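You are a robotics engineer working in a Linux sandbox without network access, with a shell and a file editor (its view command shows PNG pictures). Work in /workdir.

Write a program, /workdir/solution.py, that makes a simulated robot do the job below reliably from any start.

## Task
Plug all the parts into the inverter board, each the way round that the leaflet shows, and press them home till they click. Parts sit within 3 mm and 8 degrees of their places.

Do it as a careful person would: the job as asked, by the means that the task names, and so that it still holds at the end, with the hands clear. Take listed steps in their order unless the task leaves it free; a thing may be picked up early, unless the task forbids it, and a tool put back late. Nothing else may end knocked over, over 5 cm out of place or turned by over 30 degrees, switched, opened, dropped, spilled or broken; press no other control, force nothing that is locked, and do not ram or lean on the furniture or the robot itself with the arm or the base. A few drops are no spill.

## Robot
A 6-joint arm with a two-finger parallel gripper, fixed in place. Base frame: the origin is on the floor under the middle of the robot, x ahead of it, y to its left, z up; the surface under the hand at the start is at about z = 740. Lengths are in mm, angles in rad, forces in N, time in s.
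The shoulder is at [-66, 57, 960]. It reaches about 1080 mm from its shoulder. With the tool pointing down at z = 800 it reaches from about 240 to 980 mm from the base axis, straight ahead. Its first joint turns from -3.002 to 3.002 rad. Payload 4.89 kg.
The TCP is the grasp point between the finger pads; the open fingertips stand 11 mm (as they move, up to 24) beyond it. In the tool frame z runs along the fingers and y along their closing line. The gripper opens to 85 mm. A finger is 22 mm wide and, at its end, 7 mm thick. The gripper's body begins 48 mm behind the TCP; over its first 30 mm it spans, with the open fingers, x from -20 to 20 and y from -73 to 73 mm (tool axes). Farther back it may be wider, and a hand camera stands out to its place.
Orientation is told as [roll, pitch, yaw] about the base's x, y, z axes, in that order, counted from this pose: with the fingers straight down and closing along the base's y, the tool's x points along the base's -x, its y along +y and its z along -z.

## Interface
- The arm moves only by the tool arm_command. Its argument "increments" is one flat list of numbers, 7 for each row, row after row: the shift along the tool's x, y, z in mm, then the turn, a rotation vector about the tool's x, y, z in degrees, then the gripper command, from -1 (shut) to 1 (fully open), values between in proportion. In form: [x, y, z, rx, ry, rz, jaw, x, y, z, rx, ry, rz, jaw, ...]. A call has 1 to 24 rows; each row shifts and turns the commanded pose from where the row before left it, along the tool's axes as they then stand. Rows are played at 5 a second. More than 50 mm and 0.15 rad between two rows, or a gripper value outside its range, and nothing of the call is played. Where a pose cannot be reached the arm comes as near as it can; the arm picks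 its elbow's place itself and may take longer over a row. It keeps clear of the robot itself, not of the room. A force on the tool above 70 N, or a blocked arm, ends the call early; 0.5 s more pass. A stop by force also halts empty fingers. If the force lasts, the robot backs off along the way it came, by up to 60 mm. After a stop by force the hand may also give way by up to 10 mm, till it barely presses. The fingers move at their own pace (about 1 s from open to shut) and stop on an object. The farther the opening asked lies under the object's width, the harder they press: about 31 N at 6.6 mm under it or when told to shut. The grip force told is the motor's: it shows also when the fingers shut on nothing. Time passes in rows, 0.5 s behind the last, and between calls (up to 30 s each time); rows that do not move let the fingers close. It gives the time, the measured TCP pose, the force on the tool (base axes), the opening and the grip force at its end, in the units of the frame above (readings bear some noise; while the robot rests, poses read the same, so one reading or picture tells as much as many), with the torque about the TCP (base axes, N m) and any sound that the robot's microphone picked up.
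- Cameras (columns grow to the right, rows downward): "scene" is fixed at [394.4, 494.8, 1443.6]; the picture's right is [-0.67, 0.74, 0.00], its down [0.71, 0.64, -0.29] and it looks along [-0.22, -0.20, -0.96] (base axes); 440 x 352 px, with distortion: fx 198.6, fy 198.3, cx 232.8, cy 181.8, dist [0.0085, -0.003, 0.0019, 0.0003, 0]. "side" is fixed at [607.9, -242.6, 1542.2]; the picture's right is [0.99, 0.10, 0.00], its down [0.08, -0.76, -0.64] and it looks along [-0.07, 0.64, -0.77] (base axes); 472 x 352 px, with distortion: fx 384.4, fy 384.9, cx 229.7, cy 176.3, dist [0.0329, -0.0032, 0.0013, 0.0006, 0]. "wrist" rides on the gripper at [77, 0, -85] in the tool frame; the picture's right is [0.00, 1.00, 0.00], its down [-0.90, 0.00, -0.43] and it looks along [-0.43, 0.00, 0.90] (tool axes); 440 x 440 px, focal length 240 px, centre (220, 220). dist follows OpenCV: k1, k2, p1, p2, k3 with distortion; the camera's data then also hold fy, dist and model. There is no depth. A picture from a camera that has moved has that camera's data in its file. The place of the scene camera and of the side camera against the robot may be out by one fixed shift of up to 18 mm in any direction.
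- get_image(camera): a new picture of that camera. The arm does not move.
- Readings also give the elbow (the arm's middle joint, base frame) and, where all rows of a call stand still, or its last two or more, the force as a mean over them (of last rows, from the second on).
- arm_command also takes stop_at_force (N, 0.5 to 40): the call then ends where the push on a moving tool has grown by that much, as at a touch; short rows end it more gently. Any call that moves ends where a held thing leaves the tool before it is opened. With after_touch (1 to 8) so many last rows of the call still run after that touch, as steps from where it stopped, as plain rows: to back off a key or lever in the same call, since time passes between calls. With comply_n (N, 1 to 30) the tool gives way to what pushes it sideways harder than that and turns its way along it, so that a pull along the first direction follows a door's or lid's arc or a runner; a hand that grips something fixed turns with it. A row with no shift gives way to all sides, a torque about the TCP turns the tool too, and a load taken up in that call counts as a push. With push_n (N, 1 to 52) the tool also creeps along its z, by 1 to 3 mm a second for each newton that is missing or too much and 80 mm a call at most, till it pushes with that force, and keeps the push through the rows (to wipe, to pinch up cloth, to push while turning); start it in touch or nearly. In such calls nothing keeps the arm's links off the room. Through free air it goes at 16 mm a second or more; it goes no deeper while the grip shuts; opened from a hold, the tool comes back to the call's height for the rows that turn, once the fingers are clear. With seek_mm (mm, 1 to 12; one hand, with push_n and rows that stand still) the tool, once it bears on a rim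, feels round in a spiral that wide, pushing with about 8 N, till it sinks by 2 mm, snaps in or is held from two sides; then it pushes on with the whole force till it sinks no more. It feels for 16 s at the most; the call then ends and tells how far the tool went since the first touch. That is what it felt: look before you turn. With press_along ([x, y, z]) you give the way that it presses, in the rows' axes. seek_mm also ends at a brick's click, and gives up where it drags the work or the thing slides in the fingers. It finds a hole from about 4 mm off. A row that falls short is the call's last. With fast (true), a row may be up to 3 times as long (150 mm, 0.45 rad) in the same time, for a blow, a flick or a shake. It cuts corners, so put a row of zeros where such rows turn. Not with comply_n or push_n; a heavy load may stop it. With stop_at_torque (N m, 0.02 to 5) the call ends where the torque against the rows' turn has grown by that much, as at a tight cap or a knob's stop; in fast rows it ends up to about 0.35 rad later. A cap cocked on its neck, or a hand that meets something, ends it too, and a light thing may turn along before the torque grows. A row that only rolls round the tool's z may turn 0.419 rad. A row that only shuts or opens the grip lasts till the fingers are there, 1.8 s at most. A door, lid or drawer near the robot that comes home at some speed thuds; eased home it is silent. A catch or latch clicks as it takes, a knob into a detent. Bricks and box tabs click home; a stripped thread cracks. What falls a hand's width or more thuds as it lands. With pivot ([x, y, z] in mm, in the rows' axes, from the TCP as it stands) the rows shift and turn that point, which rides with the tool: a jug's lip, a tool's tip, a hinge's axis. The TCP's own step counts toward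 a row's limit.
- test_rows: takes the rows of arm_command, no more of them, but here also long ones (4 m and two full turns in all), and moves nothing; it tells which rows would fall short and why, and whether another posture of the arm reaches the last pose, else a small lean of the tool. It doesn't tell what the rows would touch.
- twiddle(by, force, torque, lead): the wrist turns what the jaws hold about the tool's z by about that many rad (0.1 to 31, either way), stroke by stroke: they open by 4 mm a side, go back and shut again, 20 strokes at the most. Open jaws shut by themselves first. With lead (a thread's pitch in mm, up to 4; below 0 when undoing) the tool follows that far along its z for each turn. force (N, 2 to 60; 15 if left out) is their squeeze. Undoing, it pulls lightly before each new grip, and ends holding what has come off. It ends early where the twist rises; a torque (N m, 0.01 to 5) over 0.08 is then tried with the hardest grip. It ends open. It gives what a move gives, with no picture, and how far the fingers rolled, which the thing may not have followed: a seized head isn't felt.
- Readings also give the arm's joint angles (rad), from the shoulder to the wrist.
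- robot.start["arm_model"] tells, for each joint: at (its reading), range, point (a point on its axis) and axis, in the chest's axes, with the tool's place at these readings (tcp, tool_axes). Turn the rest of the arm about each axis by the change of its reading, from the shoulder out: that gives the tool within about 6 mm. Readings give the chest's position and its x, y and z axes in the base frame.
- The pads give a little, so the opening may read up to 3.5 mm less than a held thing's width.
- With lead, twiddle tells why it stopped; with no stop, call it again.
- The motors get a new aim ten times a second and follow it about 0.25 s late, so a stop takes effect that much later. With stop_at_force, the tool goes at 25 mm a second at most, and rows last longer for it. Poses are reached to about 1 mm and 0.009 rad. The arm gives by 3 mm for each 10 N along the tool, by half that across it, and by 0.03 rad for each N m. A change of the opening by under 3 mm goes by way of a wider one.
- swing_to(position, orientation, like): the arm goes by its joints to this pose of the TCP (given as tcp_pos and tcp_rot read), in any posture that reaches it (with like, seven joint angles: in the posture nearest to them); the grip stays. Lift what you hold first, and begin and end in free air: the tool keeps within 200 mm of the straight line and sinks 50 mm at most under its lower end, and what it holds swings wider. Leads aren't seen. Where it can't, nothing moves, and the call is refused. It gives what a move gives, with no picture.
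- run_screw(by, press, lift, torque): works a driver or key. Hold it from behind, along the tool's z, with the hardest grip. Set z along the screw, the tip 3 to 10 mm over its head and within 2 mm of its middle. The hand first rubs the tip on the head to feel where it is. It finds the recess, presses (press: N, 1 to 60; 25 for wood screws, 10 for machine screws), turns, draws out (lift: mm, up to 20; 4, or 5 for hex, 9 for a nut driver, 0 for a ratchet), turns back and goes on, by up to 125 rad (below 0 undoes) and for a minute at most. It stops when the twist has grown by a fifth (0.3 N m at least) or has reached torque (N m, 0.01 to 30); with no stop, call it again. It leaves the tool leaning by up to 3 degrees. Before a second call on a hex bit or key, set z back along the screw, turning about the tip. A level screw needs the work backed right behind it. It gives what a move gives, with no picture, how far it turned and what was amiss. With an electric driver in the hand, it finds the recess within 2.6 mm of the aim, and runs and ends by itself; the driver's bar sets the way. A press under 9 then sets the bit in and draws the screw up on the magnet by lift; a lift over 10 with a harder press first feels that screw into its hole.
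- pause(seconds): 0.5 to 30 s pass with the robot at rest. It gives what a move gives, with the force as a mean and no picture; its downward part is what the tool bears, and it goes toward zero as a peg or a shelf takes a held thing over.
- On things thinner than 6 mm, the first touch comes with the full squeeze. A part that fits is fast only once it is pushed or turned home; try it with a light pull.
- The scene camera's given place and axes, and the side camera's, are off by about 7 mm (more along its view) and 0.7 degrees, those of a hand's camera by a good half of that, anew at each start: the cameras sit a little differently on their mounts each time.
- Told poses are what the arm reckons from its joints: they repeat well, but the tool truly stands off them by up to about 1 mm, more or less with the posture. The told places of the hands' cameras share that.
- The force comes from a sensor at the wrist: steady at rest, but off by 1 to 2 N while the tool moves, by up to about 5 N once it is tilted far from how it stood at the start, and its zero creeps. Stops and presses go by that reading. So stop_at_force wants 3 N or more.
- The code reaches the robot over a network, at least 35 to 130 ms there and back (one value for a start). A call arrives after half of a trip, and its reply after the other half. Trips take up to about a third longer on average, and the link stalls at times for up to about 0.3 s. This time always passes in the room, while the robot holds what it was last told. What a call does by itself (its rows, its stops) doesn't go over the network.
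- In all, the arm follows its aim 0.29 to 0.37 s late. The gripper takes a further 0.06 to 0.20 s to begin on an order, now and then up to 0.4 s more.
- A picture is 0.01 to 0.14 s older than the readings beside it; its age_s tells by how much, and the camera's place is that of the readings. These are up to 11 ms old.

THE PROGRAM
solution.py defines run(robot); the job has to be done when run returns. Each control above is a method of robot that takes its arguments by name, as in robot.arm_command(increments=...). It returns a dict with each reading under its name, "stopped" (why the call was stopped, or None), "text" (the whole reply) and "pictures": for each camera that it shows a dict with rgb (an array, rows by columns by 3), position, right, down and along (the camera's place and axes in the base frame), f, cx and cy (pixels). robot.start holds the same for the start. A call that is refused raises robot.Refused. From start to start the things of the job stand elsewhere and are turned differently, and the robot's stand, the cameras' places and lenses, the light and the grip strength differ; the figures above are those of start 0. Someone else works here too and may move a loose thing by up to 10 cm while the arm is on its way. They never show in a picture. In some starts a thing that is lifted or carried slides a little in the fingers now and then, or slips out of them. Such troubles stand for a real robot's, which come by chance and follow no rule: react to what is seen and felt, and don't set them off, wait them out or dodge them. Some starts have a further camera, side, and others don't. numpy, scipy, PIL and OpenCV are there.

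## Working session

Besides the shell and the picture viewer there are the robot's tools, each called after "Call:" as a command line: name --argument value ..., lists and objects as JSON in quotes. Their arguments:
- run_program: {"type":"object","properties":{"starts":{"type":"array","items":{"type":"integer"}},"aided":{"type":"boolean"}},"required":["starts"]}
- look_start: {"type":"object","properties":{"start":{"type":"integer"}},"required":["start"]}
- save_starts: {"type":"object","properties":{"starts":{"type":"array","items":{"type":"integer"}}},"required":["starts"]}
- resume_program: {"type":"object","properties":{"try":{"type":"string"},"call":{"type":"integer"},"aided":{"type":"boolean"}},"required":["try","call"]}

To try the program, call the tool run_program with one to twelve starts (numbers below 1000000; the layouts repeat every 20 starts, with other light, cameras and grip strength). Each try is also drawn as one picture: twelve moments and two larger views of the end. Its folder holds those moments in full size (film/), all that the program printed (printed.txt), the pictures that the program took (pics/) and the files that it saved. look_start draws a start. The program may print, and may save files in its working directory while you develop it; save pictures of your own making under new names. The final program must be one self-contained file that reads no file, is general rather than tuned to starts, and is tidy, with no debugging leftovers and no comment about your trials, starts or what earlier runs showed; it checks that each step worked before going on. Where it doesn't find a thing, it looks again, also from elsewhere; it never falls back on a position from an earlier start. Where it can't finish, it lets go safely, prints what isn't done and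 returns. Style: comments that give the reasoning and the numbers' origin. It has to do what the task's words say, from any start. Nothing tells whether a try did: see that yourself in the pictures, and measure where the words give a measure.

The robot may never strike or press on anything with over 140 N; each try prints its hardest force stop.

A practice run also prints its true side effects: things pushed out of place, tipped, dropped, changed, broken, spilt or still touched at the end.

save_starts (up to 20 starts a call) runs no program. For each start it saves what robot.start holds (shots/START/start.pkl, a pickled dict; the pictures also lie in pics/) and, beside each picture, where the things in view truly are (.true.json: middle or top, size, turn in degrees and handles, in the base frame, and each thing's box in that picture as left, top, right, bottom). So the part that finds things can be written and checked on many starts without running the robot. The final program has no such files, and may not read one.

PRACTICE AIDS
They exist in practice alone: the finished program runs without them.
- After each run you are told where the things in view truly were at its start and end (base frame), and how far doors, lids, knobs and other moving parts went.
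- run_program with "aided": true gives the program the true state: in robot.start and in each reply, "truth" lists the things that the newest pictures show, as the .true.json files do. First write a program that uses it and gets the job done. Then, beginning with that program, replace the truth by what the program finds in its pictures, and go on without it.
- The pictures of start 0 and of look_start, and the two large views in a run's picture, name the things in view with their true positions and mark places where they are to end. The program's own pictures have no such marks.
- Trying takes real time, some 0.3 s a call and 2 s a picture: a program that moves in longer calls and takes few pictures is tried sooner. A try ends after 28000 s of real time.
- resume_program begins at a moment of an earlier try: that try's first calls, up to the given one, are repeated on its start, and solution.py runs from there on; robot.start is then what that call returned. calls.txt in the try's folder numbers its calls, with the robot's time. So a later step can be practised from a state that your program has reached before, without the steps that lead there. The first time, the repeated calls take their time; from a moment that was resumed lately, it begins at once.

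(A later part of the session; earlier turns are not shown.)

```bash
cd /workdir; wc -l src/*; ls runs | tail -20
```

```text
    43 src/a2_paints.py
    82 src/a_geometry.py
   213 src/b_shapes.py
    51 src/c_kinematics.py
   238 src/d_things.py
   259 src/e_pictures.py
   140 src/f_board.py
   241 src/g_parts.py
   112 src/h_arm.py
   156 src/i_room.py
   222 src/j_grasps.py
   510 src/k_job.py
  2267 total
010_start1
010_start12
010_start4
011_start1
011_start12
011_start4
012_start0
012_start1
013_start1
013_start10
013_start11
013_start12
013_start13
013_start15
013_start17
013_start2
013_start3
013_start4
013_start5
013_start7
```

```bash
cd /workdir; cat src/k_job.py
```

```text
# ======================================================================================
# The job
# ======================================================================================

SQUEEZE = 8.0  # asking for this much under a part's width gives the full grip
TOUCH = 5.0  # N; well over the sensor's error in motion
PUSH, HARD_PUSH = 19.0, 30.0  # N; the parts click at 10 to 14 N, more when they go in askew
LIGHT_PULL = 7.0  # N; a part that has not clicked comes out with less
HOVER = 45.0  # pins this far over a socket or a nest are over all that stands round it
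# Coloured parts first: once they are accounted for, they can't be taken for the dark ones.
SEARCH_ORDER = sorted(KINDS, key=lambda kind: (kind.paint == "black", kind.paint == "navy"))
LOOKOUTS = np.array([(x, y, 10.0) for x in (-380, 0, 380) for y in (-170, 110)])


class Part:
    def __init__(self, kind, T):
        self.kind, self.pose, self.home, self.troubles = kind, T, False, 0

    @property
    def middle(self):
        return place(self.pose, self.kind.shape.middle)


class Job:
    def __init__(self, robot):
        self.robot, self.calibration = robot, Calibration()
        self.arm, self.rng = Arm(robot, self.calibration), np.random.default_rng(0)
        self.parts = []
        self.held, self.grip = None, None  # the part in the hand, and its pose in the tool's frame
        self.last_seen = []  # where parts were that have gone
        self.refuted = []  # parts that close views did not bear out

    # ---- What is where ----

    def placed(self, *without):
        return [(part.kind.shape, part.pose) for part in self.parts if part not in (*without, self.held)]

    def room(self, *without):
        return Room(self.calibration, self.placed(*without))

    def loose(self, kind=None):
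        return [part for part in self.parts if not part.home and kind in (None, part.kind)]

    def missing(self, kind):
        return len(kind.seats) - sum(part.kind is kind for part in self.parts)

    def any_missing(self):
        return any(map(self.missing, KINDS))

    def forget(self, part):
        self.parts.remove(part)
        self.last_seen.append(part.middle)

    def vacant(self, part, poses):
        """Those poses into which a part can be lowered without meeting another."""
        others = Blocks([(TABLE_SHAPE, pose()), *self.placed(part)])
        skin = part.kind.shape.skin(3.5)[0][:, :3]
        return [T for T in poses
                if min(others.gaps(place(T, skin) + height * Z, 0, 3).min() for height in (8, 25, HOVER)) > 2]

    def seats_for(self, part):
        return both_ways(self.vacant(part, part.kind.seats), part.kind.reversible)

    def nests_for(self, part):
        return both_ways(self.vacant(part, part.kind.nests), not part.kind.keyed)

    # ---- Getting about, and looking ----

    def load(self):
        return place(self.grip, self.held.kind.shape.corners) if self.held else None

    def opening(self):
        return self.arm.width if self.held else self.arm.opening

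    def go(self, goal):
        route = self.room().route(self.arm.aim, goal, self.opening(), self.load())
        if route is None:
            raise Trouble("there is no clear way")
        self.arm.travel(route)

    def look(self, point, distances, merit, *at):
        """Goes to a good viewpoint for a point, or for the part there, and takes a view."""
        unknown = [(ON_BOARD, pose())] * self.any_missing()
        room = Room(self.calibration, self.placed() + unknown)
        for farther in (1, 1.3, 1.7):
            poses = self.room(*at).viewpoints(self.arm.tool, point, np.multiply(distances, farther), merit, self.rng)
            for T in itertools.islice(poses, 25):
                route = room.route(self.arm.aim, T, FULL_OPENING)
                if route:
                    self.arm.travel(route)
                    return self.arm.view()
        raise Trouble("there is nowhere to look from")

    def look_round(self, point, distances, count):
        views = []
        for _ in range(count):
            views.append(self.look(point, distances, lambda _, toward: novelty(toward, point, views) + 3 * toward[:, 2]))
        return views

    def find_board(self):
        """Finds the board from afar; where that fails, again with the hand raised and turned."""
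        arm, pictures = self.arm, self.robot.start["pictures"]
        first = arm.measured
        for degrees in (0, 70, -70, 140):
            self.calibration.board = pose()
            T = pose(turn(Z, degrees) @ first[:3, :3], first[:3, 3] + 80 * Z)
            if degrees and joints_for(T) is not None:
                arm.move(shifted(arm.aim, (T[2, 3] - arm.aim[2, 3]) * Z))
                arm.move(T)
                pictures = {camera: arm.picture(camera) for camera in pictures}
            self.calibration.board, match = board_roughly(pictures.values(), (200, 0), 1300, 10, range(0, 360, 5))
            # The board matches by 0.7 to 0.85.
            views = self.calibrate_on_board() if match > 0.5 else []
            log('rough', match)
            if views:
                return views
        raise Trouble("the board was not found")

    def calibrate_on_board(self):
        """Looks from above, then from all round. Gives the views, or none if the board does not fit them."""
        calibration, middle = self.calibration, np.array([0, 0, 45.0])
        views = [self.look(middle + 40 * Y, (400, 440), lambda axes, toward: 8 * toward[:, 2] + np.abs(axes[:, 0, 1]))]
        headings = heading(calibration.board[:3, 0]) + np.arange(-7, 8)
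        calibration.board, match = board_roughly([views[0].picture], calibration.board[:2, 3], 560, 4, headings)
        views[0].settle()
        met = calibrate(views, calibration, [20, 6, 3, 0])
        # About 0.7 of the edges are met where the board is, and 0.25 by chance.
        if met < 0.35:
            return []

        def unlike(axes, toward):
            """Turned far from the views before, and tilted by about 30 degrees."""
            turned = np.min([angles_to(axes, view.tool[:3, :3]) for view in views], axis=0)
            return turned / 70 - 1.5 * np.abs(axes[:, 2, 2] + 0.85) + toward[:, 2]

        for _ in range(5):
            views.append(self.look(middle, (210, 270), unlike))
        met2 = calibrate(views, calibration, [10, 5, 2, 0, 0, 0])
        log('board', np.array([match, met, met2]), calibration.board[:3, 3], twist_between(pose(), calibration.mount_error) * np.repeat([1, 57.3], 3))
        return views if met2 > 0.45 else []

    def take_stock(self, views):
        """Drops the loose parts that the views show to have gone, and adds those that are missing."""
        def sight(point, known, within=np.inf):
            nearest = sorted((view for view in views if view.shows(point[None])[0] and
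                              np.linalg.norm(view.eye - point) < within),
                             key=lambda view: np.linalg.norm(view.eye - point))
            return Sight(nearest[:4], known, point, self.rng)

        for part in self.loose():
            if sight(part.middle, self.placed(part), 420).denies(part.kind.shape, part.pose):
                log('  gone', part.kind.name, part.middle)
                self.forget(part)
        for kind in SEARCH_ORDER:
            if not self.missing(kind):
                continue
            known = self.placed()
            points = [*likely_places(kind, views, known, self.missing(kind) + 3)]
            if "card" in kind.name:
                points = [place(nest, kind.shape.middle) for nest in kind.nests] + points
            fits = [Fit(kind, sight(point, known)) for point in points]
            for fit in sorted(fits, key=lambda fit: -fit.strength):
                part = Part(kind, fit.pose)
                if (self.missing(kind) and fit.strength > 1.0 and
                        not any(np.linalg.norm(part.middle - other.middle) < 18 for other in self.parts) and
                        not any(other.kind is kind and np.linalg.norm(part.middle - other.middle) < 18 and fit.strength < 1.5
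                                for other in self.refuted)):
                    self.parts.append(part)
                    log('  found', kind.name, part.middle, part.pose[2, :3], np.array([fit.strength, fit.fitting, fit.gain, fit.edges_met]))

    def search(self):
        """Looks for the missing parts: first where they were, then all over the table."""
        here = self.arm.tool[:3, 3]
        points = [*self.last_seen[::-1], *sorted(LOOKOUTS, key=lambda point: np.linalg.norm(point - here))]
        self.last_seen = []
        for point in points:
            if self.any_missing():
                self.take_stock(self.look_round(point, (250, 330), 3))

    def inspect(self, part):
        """Takes close views of a part till its pose, and which way round it is, are sure."""
        kind, views, fit, misses = part.kind, [], None, 0

        def merit(_, toward):
            return novelty(toward, part.middle, views) + (2 * telling(kind, fit.pose, fit.rival, toward) if fit else 0)

        for _ in range(9):
            views.append(self.look(part.middle, (160, 200), merit, part))
            known = self.placed(part)
            if len(views) > 1 and Sight(views[-1:], known, part.middle, self.rng).denies(kind.shape, part.pose):
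                log('  denied')
                views = views[-1:]  # it has been moved since the views before
            fit = Fit(kind, Sight(views, known, part.middle, self.rng), [part.pose])
            log('  fit', len(views), place(fit.pose, kind.shape.middle), fit.pose[2, :3], 'dbt,lead,str', np.array([fit.doubt, fit.lead, fit.strength]))
            if fit.strength < 1.0:
                misses += 1
            elif len(views) > 1:
                part.pose = fit.pose
                if len(views) >= 3 and fit.doubt < 0.35 and fit.lead > 80:
                    break
            if misses == 2:
                self.forget(part)
                self.refuted.append(part)
                raise Trouble(f"the {kind.name} is not where it was")
        self.check_neighbours(part, views)

    def check_neighbours(self, part, views):
        for other in self.loose():
            if other is not part and np.linalg.norm(other.middle - part.middle) < 130:
                sight = Sight(views, self.placed(other), other.middle, self.rng)
                fit = Fit(other.kind, sight, [other.pose])
                if fit.strength > 1.2 and fit.doubt < 0.6:
                    other.pose = fit.pose
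                elif sight.denies(other.kind.shape, other.pose):
                    self.forget(other)
                    raise Trouble(f"the {other.kind.name} beside it is not where it was")

    # ---- Handling ----

    def pick_up(self, part, move):
        arm, kind = self.arm, part.kind
        opening = move.width + 2 * move.slacks[0]
        arm.set_opening(opening)
        self.go(stand_off(kind, part.pose, part.pose @ move.hold, move.width))
        # A last look shows that it is still there, and where as this posture of the arm sees it.
        view = arm.view()
        sight = Sight([view], self.placed(part), part.middle, self.rng)
        belief = part.pose, np.diag(np.repeat([0.8, np.radians(1)], 3) ** -2)
        T, _, edges_met = sight.sharpen(kind.shape, part.pose, belief)
        seen, fitting, gain = sight.support(kind.shape, T)
        log('  last look', twist_between(part.pose, T, kind.shape.middle) * np.repeat([1, 57.3], 3), np.array([edges_met, fitting, gain]))
        if seen > 150 and fitting + gain + edges_met < 0.8:
            raise Trouble(f"the {kind.name} has moved")
        tool = T @ move.hold
        arm.move(arm.aim_for(stand_off(kind, T, tool, move.width), view.tool))
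        touched = arm.feel_toward(arm.aim_for(tool, arm.tool), TOUCH, 25)
        log('  at part', touched, twist_between(tool, arm.tool)[:3])
        if apart(arm.tool, tool)[0] > 3.5:
            raise Trouble("the fingers met something on the way down")
        grip = inverse(arm.tool) @ T
        arm.set_opening(max(move.width - SQUEEZE, 0))
        log('  width', arm.width, move.width, arm.force)
        if not -4 < arm.width - move.width < 2:
            arm.set_opening(opening)
            raise Trouble(f"the fingers shut at {arm.width:.0f} mm, not on the {kind.name}")
        # The pads have centred and squared the part.
        planned = inverse(move.hold)
        self.held, self.grip = part, shifted(planned, twist_between(planned, grip, kind.shape.middle)[:3] * (1, 0, 1))
        arm.move(shifted(arm.aim, (kind.pin_length + 10) * Z), 6)

    def check_grip(self):
        """Takes a view, and finds in it how the part sits in the hand."""
        part, view = self.held, self.arm.view()
        T = held_pose(part.kind, view, self.placed(), view.tool @ self.grip, self.rng)
        if T is None or self.arm.width < self.arm.opening + 2.5:
            raise Trouble(f"the {part.kind.name} is not in the hand as it was")
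        self.grip, part.pose = inverse(view.tool) @ T, T
        return view

    def slack_at(self, goal):
        """The best slack for letting go at a goal with the present grip, and the gap that it leaves."""
        gaps = [min(slack, goal.clearance(inverse(self.grip), self.arm.width, slack)) for slack in SLACKS]
        return SLACKS[np.argmax(gaps)], max(gaps)

    def line_up(self, goal):
        """Brings the pins to just over their holes. Gives the part's pose when it is fully in."""
        arm, part, target = self.arm, self.held, goal.pose
        over = (part.kind.pin_length + 3) * Z
        for _ in range(4):
            if self.slack_at(goal)[1] < 0.3:
                raise Trouble(f"the {part.kind.name} has slid, and the fingers no longer fit beside it")
            if arm.feel_toward(shifted(target, over) @ inverse(self.grip), TOUCH, 25):
                log('  touched early', (arm.tool @ self.grip)[2, 3] - target[2, 3] - part.kind.pin_length)
                arm.move(shifted(arm.aim, 4 * Z))
            view = self.check_grip()
            shift = board_shift(view, self.placed() + [(part.kind.shape, part.pose)], goal.pose[:3, 3])
            target = shifted(goal.pose, shift)
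            off, angle = apart(part.pose, shifted(target, over))
            log('  lined up', 'shift', shift, 'off', twist_between(shifted(target, over), part.pose) * np.repeat([1, 57.3], 3), 'aim-tool', (arm.aim - view.tool)[:3, 3])
            if off < 3.5 and angle < 4:
                arm.move(arm.aim_for(shifted(target, over) @ inverse(self.grip), view.tool))
                return target
        raise Trouble(f"the {part.kind.name} could not be lined up")

    def push(self, target, force):
        """Pushes the held part down onto a target with a force. Tells how high it still stands."""
        arm = self.arm
        # The arm and the pads give by about 0.4 mm for each newton.
        depth = (arm.tool @ self.grip)[2, 3] - target[2, 3] + 3 + 0.4 * force
        log('  before push', twist_between(target, arm.tool @ self.grip) * np.repeat([1, 57.3], 3))
        if not arm.feel_toward(shifted(arm.aim, -depth * Z), force, max(8, depth / 4.4)):
            log('  no stop', arm.force)
            arm.play([arm.tool])
        log('  pushed', force, arm.clicked, twist_between(target, arm.tool @ self.grip) * np.repeat([1, 57.3], 3), arm.force)
        return (arm.tool @ self.grip)[2, 3] - target[2, 3]

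    def feel_in(self, target, force):
        """Feels round for the holes, and pushes on into them."""
        arm = self.arm
        stopped = arm.play([arm.aim], push_n=force, seek_mm=4, press_along=(-arm.aim[2, :3]).tolist())
        log('  seek', stopped[:70] if stopped else None, arm.clicked, twist_between(target, arm.tool @ self.grip) * np.repeat([1, 57.3], 3), arm.force)
        arm.play([arm.tool])
        return (arm.tool @ self.grip)[2, 3] - target[2, 3]

    def push_in(self, target, clicks):
        """Pushes the held part into a socket, which clicks, or a nest. True if it went home."""
        arm = self.arm
        arm.clicked = False
        height = self.push(target, PUSH if clicks else TOUCH)
        if not arm.clicked and height > 2.5:
            height = self.feel_in(target, PUSH if clicks else 9)
        if clicks and not arm.clicked and -2 < height < 4:
            self.push(target, HARD_PUSH)
        return arm.clicked if clicks else abs(height) < 2.5

    def put_in(self, goal):
        """Puts the held part into a seat or a nest."""
        arm, part = self.arm, self.held
        pins = part.kind.pin_length
        self.go(shifted(goal.pose, (pins + HOVER) * Z) @ inverse(self.grip))
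        self.check_grip()
        for attempt in range(3):
            target = self.line_up(goal)
            if self.push_in(target, goal.use == "seat"):
                part.home = goal.use == "seat"
                break
            # With its pins in but no click, it is let go and then pressed with the fingertips.
            self.check_grip()
            log('  not in', twist_between(target, part.pose) * np.repeat([1, 57.3], 3))
            if attempt and stands_in(part.pose, [target], pins - 2, 4) is not None:
                break
            if arm.feel_toward(shifted(arm.aim, (pins + 6 + target[2, 3] - part.pose[2, 3]) * Z), LIGHT_PULL, 8):
                log('  holds')
                break
            self.check_grip()
        else:
            raise Trouble(f"the {part.kind.name} would not go in")
        self.let_go(goal)

    def lay_down(self, goal):
        arm = self.arm
        self.go(shifted(goal.pose, (HOVER + 10) * Z) @ inverse(self.grip))
        self.check_grip()
        if arm.feel_toward(shifted(goal.pose, 12 * Z) @ inverse(self.grip), TOUCH, 25):
            arm.move(shifted(arm.aim, 10 * Z))
            raise Trouble("something lies where the part was to be laid")
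        arm.feel_toward(shifted(arm.aim, -18 * Z), TOUCH - 1, 8)
        log('  laid', twist_between(goal.pose, arm.tool @ self.grip)[:3])
        self.let_go(goal)

    def let_go(self, goal):
        arm, part, width = self.arm, self.held, self.arm.width
        arm.set_opening(width + 2 * self.slack_at(goal)[0])
        self.held, part.pose = None, goal.pose
        arm.move(stand_off(part.kind, part.pose, arm.aim, width), 8)
        self.withdraw()

    def withdraw(self):
        """Takes the empty hand straight up over everything, and opens it."""
        self.arm.move(self.room().raised(self.arm.aim, 110, self.arm.opening), 25)
        self.arm.set_opening(FULL_OPENING)

    def press_home(self, part, seat):
        """Presses with the shut fingertips on a part that stands in its socket."""
        arm, kind = self.arm, part.kind
        room, top = self.room(part), place(seat, kind.height * Z)
        # The fingers shut along the board, so that both tips bear on a card's upper edge.
        tools = [pose(turn(Z, yaw) @ TOOL_DOWN, top + fingertip(0) * Z) for yaw in (90, -90, 0, 180)]
        tool = max(tools, key=lambda T: min(*room.gaps([T], 0), 5))
        arm.set_opening(0)
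        self.go(shifted(tool, (kind.pin_length + 10) * Z))
        arm.clicked = False
        arm.feel_toward(shifted(tool, -(3 + 0.4 * HARD_PUSH) * Z), HARD_PUSH, 8)
        log('  pressed', arm.clicked, twist_between(tool, arm.tool)[:3])
        part.home = arm.clicked or arm.tool[2, 3] - tool[2, 3] < 1.5
        if part.home:
            part.pose = seat
        self.withdraw()

    def set_aside(self):
        """Puts the held part down with the grip that it has: in a nest, lying, or else as it is."""
        part, room = self.held, self.room()
        spot = free_spots(room, part.middle + self.rng.normal(0, 300, 3))[0]
        as_it_is = turned_poses(part.kind, part.pose, spot)
        for use, poses in (("nest", self.nests_for(part)), ("floor", lying_poses(part.kind, spot)), ("floor", as_it_is)):
            goals = [Stop(room, part.kind, T, use) for T in poses]
            goals = [goal for goal in goals if self.slack_at(goal)[1] > 0.5]
            if goals:
                goal = max(goals, key=lambda goal: -(goal.pose @ inverse(self.grip))[2, 2])
                try:
                    return self.put_in(goal) if use == "nest" else self.lay_down(goal)
                except Trouble as trouble:
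                    if not self.still_held():
                        raise trouble
        raise Trouble(f"there is nowhere to put the {part.kind.name}")

    def still_held(self):
        """Lets the fingers shut as far as they can. If they are empty, the part is lost."""
        if self.held:
            self.arm.play([self.arm.aim] * 3)
            if self.arm.width < self.arm.opening + 2.5:
                self.held.pose = self.arm.tool @ self.grip
                self.held.pose[2, 3] = floor_under(self.held.middle)
                self.forget(self.held)
                self.held = None
        return self.held is not None

    def recover(self):
        """Ends with the hand empty, open and over everything."""
        for _ in range(3):
            try:
                if self.still_held():
                    self.set_aside()
                return self.withdraw()
            except Trouble as trouble:
                print(f"While clearing up: {trouble}.")

    # ---- The steps ----

    def carry(self, part, move):
        log('  plan', move.goal.use, move.goal.pose[:3, 3], round(move.cost, 1), move.width, move.slacks, 'lean', np.degrees(np.arccos([-(T @ move.hold)[2, 2] - 1e-9 for T in (part.pose, move.goal.pose)])).round())
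        self.pick_up(part, move)
        if move.goal.use == "floor":
            self.lay_down(move.goal)
        else:
            self.put_in(move.goal)

    def plan(self, part, *without):
        return plan_move(self.room(part, *without), part.kind, part.pose, self.seats_for(part), self.nests_for(part))

    def make_room(self, part):
        """Moves away a loose part that keeps the hand from this one, or from its seat."""
        places = np.array([part.middle, *[seat[:3, 3] for seat in part.kind.seats]])
        for other in sorted(self.loose(), key=lambda other: np.linalg.norm(other.middle - part.middle)):
            if other is not part and np.linalg.norm(places - other.middle, axis=1).min() < 110 and self.plan(part, other).goal:
                self.inspect(other)
                move = plan_removal(self.room(other), other.kind, other.pose, self.nests_for(other), part.middle)
                if move.goal:
                    return self.carry(other, move)
        raise Trouble(f"there is no way to grip the {part.kind.name}")

    def advance(self, kind):
        """Takes one part of a kind a step toward its seat."""
        if self.any_missing():
            self.search()
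        if not self.loose(kind):
            raise Trouble(f"a {kind.name} is missing")
        # One that lies on the board is in the way; one on its side needs the most room to go in.
        part = min(self.loose(kind), key=lambda part: (part.troubles, floor_under(part.middle) < PCB_TOP, part.pose[2, 2] > 0.7,
                                                       np.linalg.norm(part.middle - self.arm.tool[:3, 3])))
        try:
            self.inspect(part)
            seat = stands_in(part.pose, self.seats_for(part), kind.pin_length - 1.5, 8)
            if seat is not None:
                return self.press_home(part, seat)
            move = self.plan(part)
            return self.carry(part, move) if move.goal else self.make_room(part)
        except Trouble:
            part.troubles += 1
            raise

    def left(self, kind):
        return len(kind.seats) - sum(part.home for part in self.parts if part.kind is kind)

    def plug_in(self, kind):
        for _ in range(6 + 4 * len(kind.seats)):
            if not self.left(kind):
                return
            try:
                log(kind.name, round(self.arm.time))
                self.advance(kind)
            except Trouble as trouble:
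                print(f"{kind.name}: {trouble}; looking again.")
                self.recover()

    def all_home(self):
        """Looks over the board. A part that does not show in its seat has to be found again."""
        views = self.look_round(np.array([0, 0, 50.0]), (220, 260), 3)
        for part in [part for part in self.parts if part.home]:
            sight = Sight(views, self.placed(part), part.middle, self.rng)
            log('  final', part.kind.name, np.array(sight.support(part.kind.shape, part.pose)), sight.merits(part.kind, np.array(both_ways([part.pose]))))
            if sight.denies(part.kind.shape, part.pose):
                self.forget(part)
        return not any(map(self.left, KINDS))

    def work(self):
        views = self.find_board()
        for point in ((-340, 20, 10), (0, 150, 10), (340, 20, 10)):
            views += self.look_round(np.array(point, float), (320, 380), 2)
        balance_colours(views, self.calibration)
        self.take_stock(views)
        for _ in range(2):
            for kind in KINDS:
                self.plug_in(kind)
            if self.all_home():
                break

    def run(self):
        try:
            self.work()
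        except Trouble as trouble:
            print(f"Giving up: {trouble}.")
        undone = [f"{self.left(kind)} x {kind.name}" for kind in KINDS if self.left(kind)]
        print("Not plugged in: " + ", ".join(undone) if undone else "All parts are plugged in.", round(self.arm.time))


def run(robot):
    np.set_printoptions(suppress=True, precision=1, linewidth=250, formatter={'float': lambda v: '%.2f' % v if abs(v) < 3 else '%.1f' % v if abs(v) < 100 else '%.0f' % v})
    Job(robot).run()
```

```bash
cd /workdir; cat src/a_geometry.py src/h_arm.py src/i_room.py
```

```text
import functools
import itertools
import math

import cv2
import numpy as np
from scipy.spatial import ConvexHull, KDTree
from scipy.spatial.transform import Rotation

# ======================================================================================
# Poses: 4 x 4 matrices, lengths in mm
# ======================================================================================

X, Y, Z = np.eye(3)
TOOL_DOWN = np.diag([-1.0, 1.0, -1.0])  # the tool's axes at roll = pitch = yaw = 0


def log(*args):
    print(*args)


def unit(v):
    v = np.asarray(v, float)
    return v / np.maximum(np.linalg.norm(v, axis=-1, keepdims=True), 1e-12)


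def turn(axis, degrees):
    return cv2.Rodrigues(unit(axis) * np.radians(degrees))[0]


def pose(R=None, p=(0, 0, 0)):
    T = np.eye(4)
    if R is not None:
        T[:3, :3] = R
    T[:3, 3] = p
    return T


def inverse(T):
    return pose(T[:3, :3].T, -T[:3, :3].T @ T[:3, 3])


def place(T, points):
    return np.asarray(points, float) @ T[:3, :3].T + T[:3, 3]


def shifted(T, by):
    return pose(T[:3, :3], T[:3, 3] + by)


def rotvec(R):
    return Rotation.from_matrix(R).as_rotvec()


def twisted(T, twist, about):
    """T shifted by twist[:3] and turned by the rotation vector twist[3:] about a point."""
    R = cv2.Rodrigues(np.array(twist[3:6], float))[0]
    return pose(R, about - R @ about + twist[:3]) @ T


def twist_between(A, B, point=(0, 0, 0)):
    """Shift of a point that rides on A, and the rotation vector, which take A to B."""
    return np.r_[place(B, point) - place(A, point), rotvec(B[:3, :3] @ A[:3, :3].T)]


def apart(A, B, point=(0, 0, 0)):
    """How far two poses differ: mm at the given point, and degrees."""
    twist = twist_between(A, B, point)
    return np.linalg.norm(twist[:3]), np.degrees(np.linalg.norm(twist[3:]))


def between(A, B, share, point=(0, 0, 0)):
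    return twisted(A, share * twist_between(A, B, point), place(A, point))


def heading(v):
    return np.degrees(np.arctan2(v[1], v[0]))


def level(degrees):
    return np.array([np.cos(np.radians(degrees)), np.sin(np.radians(degrees)), 0.0])


# ======================================================================================
# Driving the arm
# ======================================================================================

ROW_LENGTH, ROW_TURN, ROWS_A_CALL = 46.0, 8.2, 24  # just under the robot's limits; mm, degrees


class Trouble(Exception):
    """A step did not work. The job looks again and tries anew."""


def rows_between(A, B, length=ROW_LENGTH):
    """Poses on the straight way from A to B, with B but without A."""
    distance, angle = apart(A, B)
    count = max(1, math.ceil(max(distance / length, angle / ROW_TURN)))
    return [between(A, B, (i + 1) / count) for i in range(count)]


class Arm:
    """Takes and tells poses in the board's frame.

    The robot adds each row to the pose it was last told, which it does not tell back, and from
    which the tool may lag by a millimetre of friction or more under load. So that pose is kept
    here, as the aim.
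    """

    def __init__(self, robot, calibration):
        self.robot, self.calibration, self.clicked = robot, calibration, False
        self.note(robot.start)
        self.commanded, self.opening = self.measured, min(self.width, FULL_OPENING)

    def note(self, reply):
        R = Rotation.from_euler("xyz", reply["tcp_rot"]).as_matrix() @ TOOL_DOWN
        self.measured, self.width = pose(R, reply["tcp_pos"]), reply["gripper_width"]
        self.base_force = np.array(reply["ft_force"], float)
        self.time, self.text = reply["t"], reply["text"]
        self.clicked |= "snap" in str(reply.get("heard"))

    @property
    def tool(self):
        return inverse(self.calibration.board) @ self.measured

    @property
    def aim(self):
        return inverse(self.calibration.board) @ self.commanded

    @property
    def force(self):
        return self.base_force @ self.calibration.board[:3, :3]

    def play(self, poses, **options):
        """Runs through the poses, one a row. Tells why the robot stopped early, or None."""
        jaw = float(np.clip(2 * self.opening / FULL_OPENING - 1, -1, 1))
        for first in range(0, len(poses), ROWS_A_CALL):
            rows, last = [], self.commanded
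            for T in poses[first:first + ROWS_A_CALL]:
                T = self.calibration.board @ T
                step, last = inverse(last) @ T, T
                rows += [*step[:3, 3].tolist(), *np.degrees(rotvec(step[:3, :3])).tolist(), jaw]
            try:
                reply = self.robot.arm_command(increments=rows, **options)
            except self.robot.Refused as refusal:
                raise Trouble(f"the robot refused a move ({refusal})") from refusal
            self.note(reply)
            self.commanded = last
            if reply["stopped"] or "push_n" in options:
                # The robot has chosen its own place. A turn that was done still stands.
                turned = apart(last, self.measured)[1] < 1.5
                self.commanded = pose((last if turned else self.measured)[:3, :3], self.measured[:3, 3])
                return reply["stopped"]
        return None

    def travel(self, poses):
        """Runs through free air, and comes to rest so that a picture can be taken."""
        stopped = self.play([*poses, poses[-1], poses[-1]])
        distance, angle = apart(self.commanded, self.measured)
        # At rest in free air the tool shows where the aim truly is, but for friction.
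        self.commanded = between(self.commanded, self.measured, 1 if distance > 2 or angle > 1 else 0.3)
        if stopped or distance > 8 or angle > 4:
            raise Trouble(f"the arm did not get there ({stopped or 'it fell short'})")

    def move(self, T, length=ROW_LENGTH):
        self.travel(rows_between(self.aim, T, length))

    def feel_toward(self, T, force, speed):
        """Goes straight toward T, at speed mm a second, till it feels the force. True if it did."""
        poses = rows_between(self.aim, T, speed / 5)
        stopped = self.play([*poses, T], stop_at_force=force)
        if stopped and "as much as was asked" not in stopped:
            raise Trouble(f"the arm stopped ({stopped})")
        return stopped is not None

    def aim_for(self, T, tool):
        """The aim that takes the tool, now seen at tool, to T in spite of the joints' friction.

        About half of the lag that friction has left stays over a small move.
        """
        return shifted(T, np.clip((self.aim[:3, 3] - tool[:3, 3]) / 2, -1, 1))

    def set_opening(self, opening):
        self.opening = opening
        self.play([self.aim])

    def picture(self, camera="wrist"):
        reply = self.robot.get_image(camera=camera)
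        self.clicked |= "snap" in str(reply.get("heard"))
        return reply["pictures"][camera]

    def view(self):
        return View(self.picture(), self.width, self.calibration)


# ======================================================================================
# Keeping clear of things: routes and viewpoints
# ======================================================================================

BERTH = 12.0  # kept on the way, where the arm lags and cuts corners by a few mm
GROUND = Blocks(GROUND_SHAPES)
COLUMN = Shape([Prism(circle(90, *SHOULDER[:2]), 0, SHOULDER[2] + 90, "any", smooth=True)])
# Loose parts may be anywhere by now. None is taller than this, so all sideways moves pass over it.
CLUTTER = Blocks([(TABLE_SHAPE, pose(None, 58 * Z))])
# The same for a part that is not accounted for, and may lie on the board.
ON_BOARD = Shape([box(span(280), span(180), (0, 105), "any")])


class Room:
    """The bench with the given things on it, [(shape, pose), ...]."""

    def __init__(self, calibration, things):
        self.board, self.base = calibration.board, inverse(calibration.board)
        self.things = Blocks([*FIXTURES, (COLUMN, self.base), *things])

    def joints(self, T):
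        return joints_for(self.board @ T)

    def gaps(self, poses, opening, load=None, ground=GROUND):
        """The least gap to the things, and to the ground, of the robot at these poses.

        load: points of a held part in the tool's frame. Out of reach counts as no gap at all.
        """
        hand = hand_balls(round(opening))
        # Only the fingers' shape is known closely; the rest gets a margin, the arm a larger one.
        hand = hand + np.outer(np.arange(len(hand)) >= 2 * len(FINGER), (0, 0, 0, 2))
        if load is not None:
            hand = np.vstack([hand, np.c_[load, np.ones(len(load))]])
        everything = []
        for T in poses:
            q = self.joints(T)
            if q is None:
                return -99.0, -99.0
            arm = arm_balls(q)
            everything += [np.c_[place(T, hand[:, :3]), hand[:, 3]],
                           np.c_[place(self.base, arm[:, :3]), arm[:, 3] + 8]]
        everything = np.vstack(everything)
        return tuple(blocks.gaps(everything[:, :3], everything[:, 3], 2 * BERTH).min()
                     for blocks in (self.things, ground))

    def glides(self, A, B, length):
        """Ways from A to B: the tool turns as the joints would; it goes straight, or as they would."""
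        first, last = self.joints(A), self.joints(B)
        if first is None or last is None:
            yield rows_between(A, B, length)
            return
        for straight in (True, False):
            count = len(rows_between(A, B, length))
            while True:
                shares = np.linspace(0, 1, count + 1)
                poses = [self.base @ chain(first + share * (last - first))[0] for share in shares]
                if straight:
                    poses = [pose(T[:3, :3], between(A, B, share)[:3, 3]) for T, share in zip(poses, shares)]
                excess = (np.array([apart(*pair) for pair in itertools.pairwise(poses)]) /
                          (length, ROW_TURN)).max()
                if excess <= 1.001:
                    break
                count = math.ceil(count * excess)
            joints = [self.joints(T) for T in poses]
            if all(q is not None for q in joints) and np.abs(np.diff(joints, axis=0)).max() < 0.4:
                yield poses[1:]

    def leg(self, A, B, opening, load, upright=None):
        """Rows of a clear way from A to B, or None. An upright leg gives its lower end."""
        ground, berth, length = CLUTTER, BERTH, ROW_LENGTH
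        if upright is not None:
            # Close to its end the way can be no wider than that is.
            ground, berth, length = GROUND, min(BERTH, min(self.gaps([upright], opening, load)) - 1.5), 25
        for poses in self.glides(A, B, length):
            halfway = [between(a, b, 0.5) for a, b in zip([A, *poses], poses)]
            if min(self.gaps(poses + halfway, opening, load, ground)) >= berth:
                return poses
        return None

    def raised(self, T, height, opening, load=None):
        """T lifted till the hand and its load are that high, and drawn in till it is in reach."""
        hand = hand_balls(round(opening))
        lowest = (place(T, hand[:, :3])[:, 2] - hand[:, 3]).min()
        if load is not None:
            lowest = min(lowest, place(T, load)[:, 2].min())
        inward = unit((place(self.base, SHOULDER) - T[:3, 3]) * (1, 1, 0))
        for drawn in (0, 15, 30, 60, 100, 150, -30, -60, -100):
            lifted = shifted(T, max(height - lowest, 0) * Z + drawn * inward)
            if self.joints(lifted) is not None:
                return lifted
        return T

    def route(self, start, goal, opening, load=None):
        """Rows from start to goal, no higher than they need be; None if no way is found."""
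        if min(self.gaps([goal], opening, load)) < 1:
            return None
        direct = self.leg(start, goal, opening, load)
        if direct:
            return direct
        for height in (70, 100, 125, 160, 220, 320):
            up, over = (self.raised(T, height, opening, load) for T in (start, goal))
            legs = [self.leg(start, up, opening, load, start), self.leg(up, over, opening, load),
                    self.leg(over, goal, opening, load, goal)]
            if all(legs):
                # A row of rest at each corner keeps the arm from cutting it.
                return [*legs[0], up, *legs[1], over, *legs[2]]
        return None

    def hidden_share(self, points, eye):
        """The share of the points that things hide from an eye."""
        rays = points[:, None] + np.arange(8, 130, 4)[:, None] * unit(eye - points)[:, None]
        return (self.things.gaps(rays.reshape(-1, 3), 0, 1).reshape(len(points), -1) < 1).any(1).mean()

    def viewpoints(self, tool, point, distances, merit, rng, count=1500):
        """Tool poses from which the open hand's camera sees a point, the better ones first.

        merit rates the tool's axes and the directions from the point to the camera; the time to
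        get there from tool, and a leaning hand, count against it.
        """
        yaws = np.where(rng.random(count) < 0.5, heading(tool[:3, 1]) - 90 + rng.normal(0, 15, count),
                        rng.uniform(0, 360, count))
        leans = rng.normal(0, 1, (count, 3)) * (1, 1, 0) * rng.uniform(0, 0.45, (count, 1))
        axes = (Rotation.from_rotvec(leans) * Rotation.from_rotvec(np.outer(np.radians(yaws), Z))).as_matrix()
        axes = axes @ TOOL_DOWN
        # The point goes into the picture's upper half, or between the open fingers.
        slants = np.where(rng.random((count, 1)) < 0.75, rng.uniform((-0.4, -0.5), (0.4, -0.05), (count, 2)),
                          rng.uniform((-0.06, -0.05), (0.06, 0.25), (count, 2)))
        toward = -np.einsum("nij,nj->ni", axes @ MOUNT[:3, :3], unit(np.c_[slants, np.ones(count)]))
        eyes = point + toward * rng.uniform(*distances, (count, 1))
        places = eyes - axes @ MOUNT[:3, 3]
        rows = np.maximum(np.linalg.norm(places - tool[:3, 3], axis=1) / ROW_LENGTH,
                          angles_to(axes, tool[:3, :3]) / ROW_TURN)
        merits = merit(axes, toward) - 0.015 * rows - 0.3 * (leans ** 2).sum(1)
        around = point + 10 * ball_of_directions(14)[:7]
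        for i in np.argsort(-merits):
            T = pose(axes[i], places[i])
            # So much is free that the fingers may shut there: their tips go 13 mm farther out.
            if (self.joints(T) is not None and min(self.gaps([T], FULL_OPENING, None, CLUTTER)) > BERTH + 4
                    and self.hidden_share(around, eyes[i]) < 0.3):
                yield T


def angles_to(axes, R):
    """Degrees between each of several rotations and one more."""
    return np.degrees(np.arccos(np.clip((np.einsum("nij,ij->n", axes, R) - 1) / 2, -1, 1)))


def novelty(toward, point, views):
    """Merit of directions to look from: aslant by about 30 degrees, and unlike those before."""
    merit = -((np.degrees(np.arccos(toward[:, 2])) - 32) / 35) ** 2
    earlier = [unit(view.eye - point) for view in views if view.shows(point[None])[0]]
    if earlier:
        nearest = np.degrees(np.arccos(np.clip(toward @ np.transpose(earlier), -1, 1))).min(1)
        merit += 1.5 * np.minimum(nearest / 55, 1)
    return merit
```

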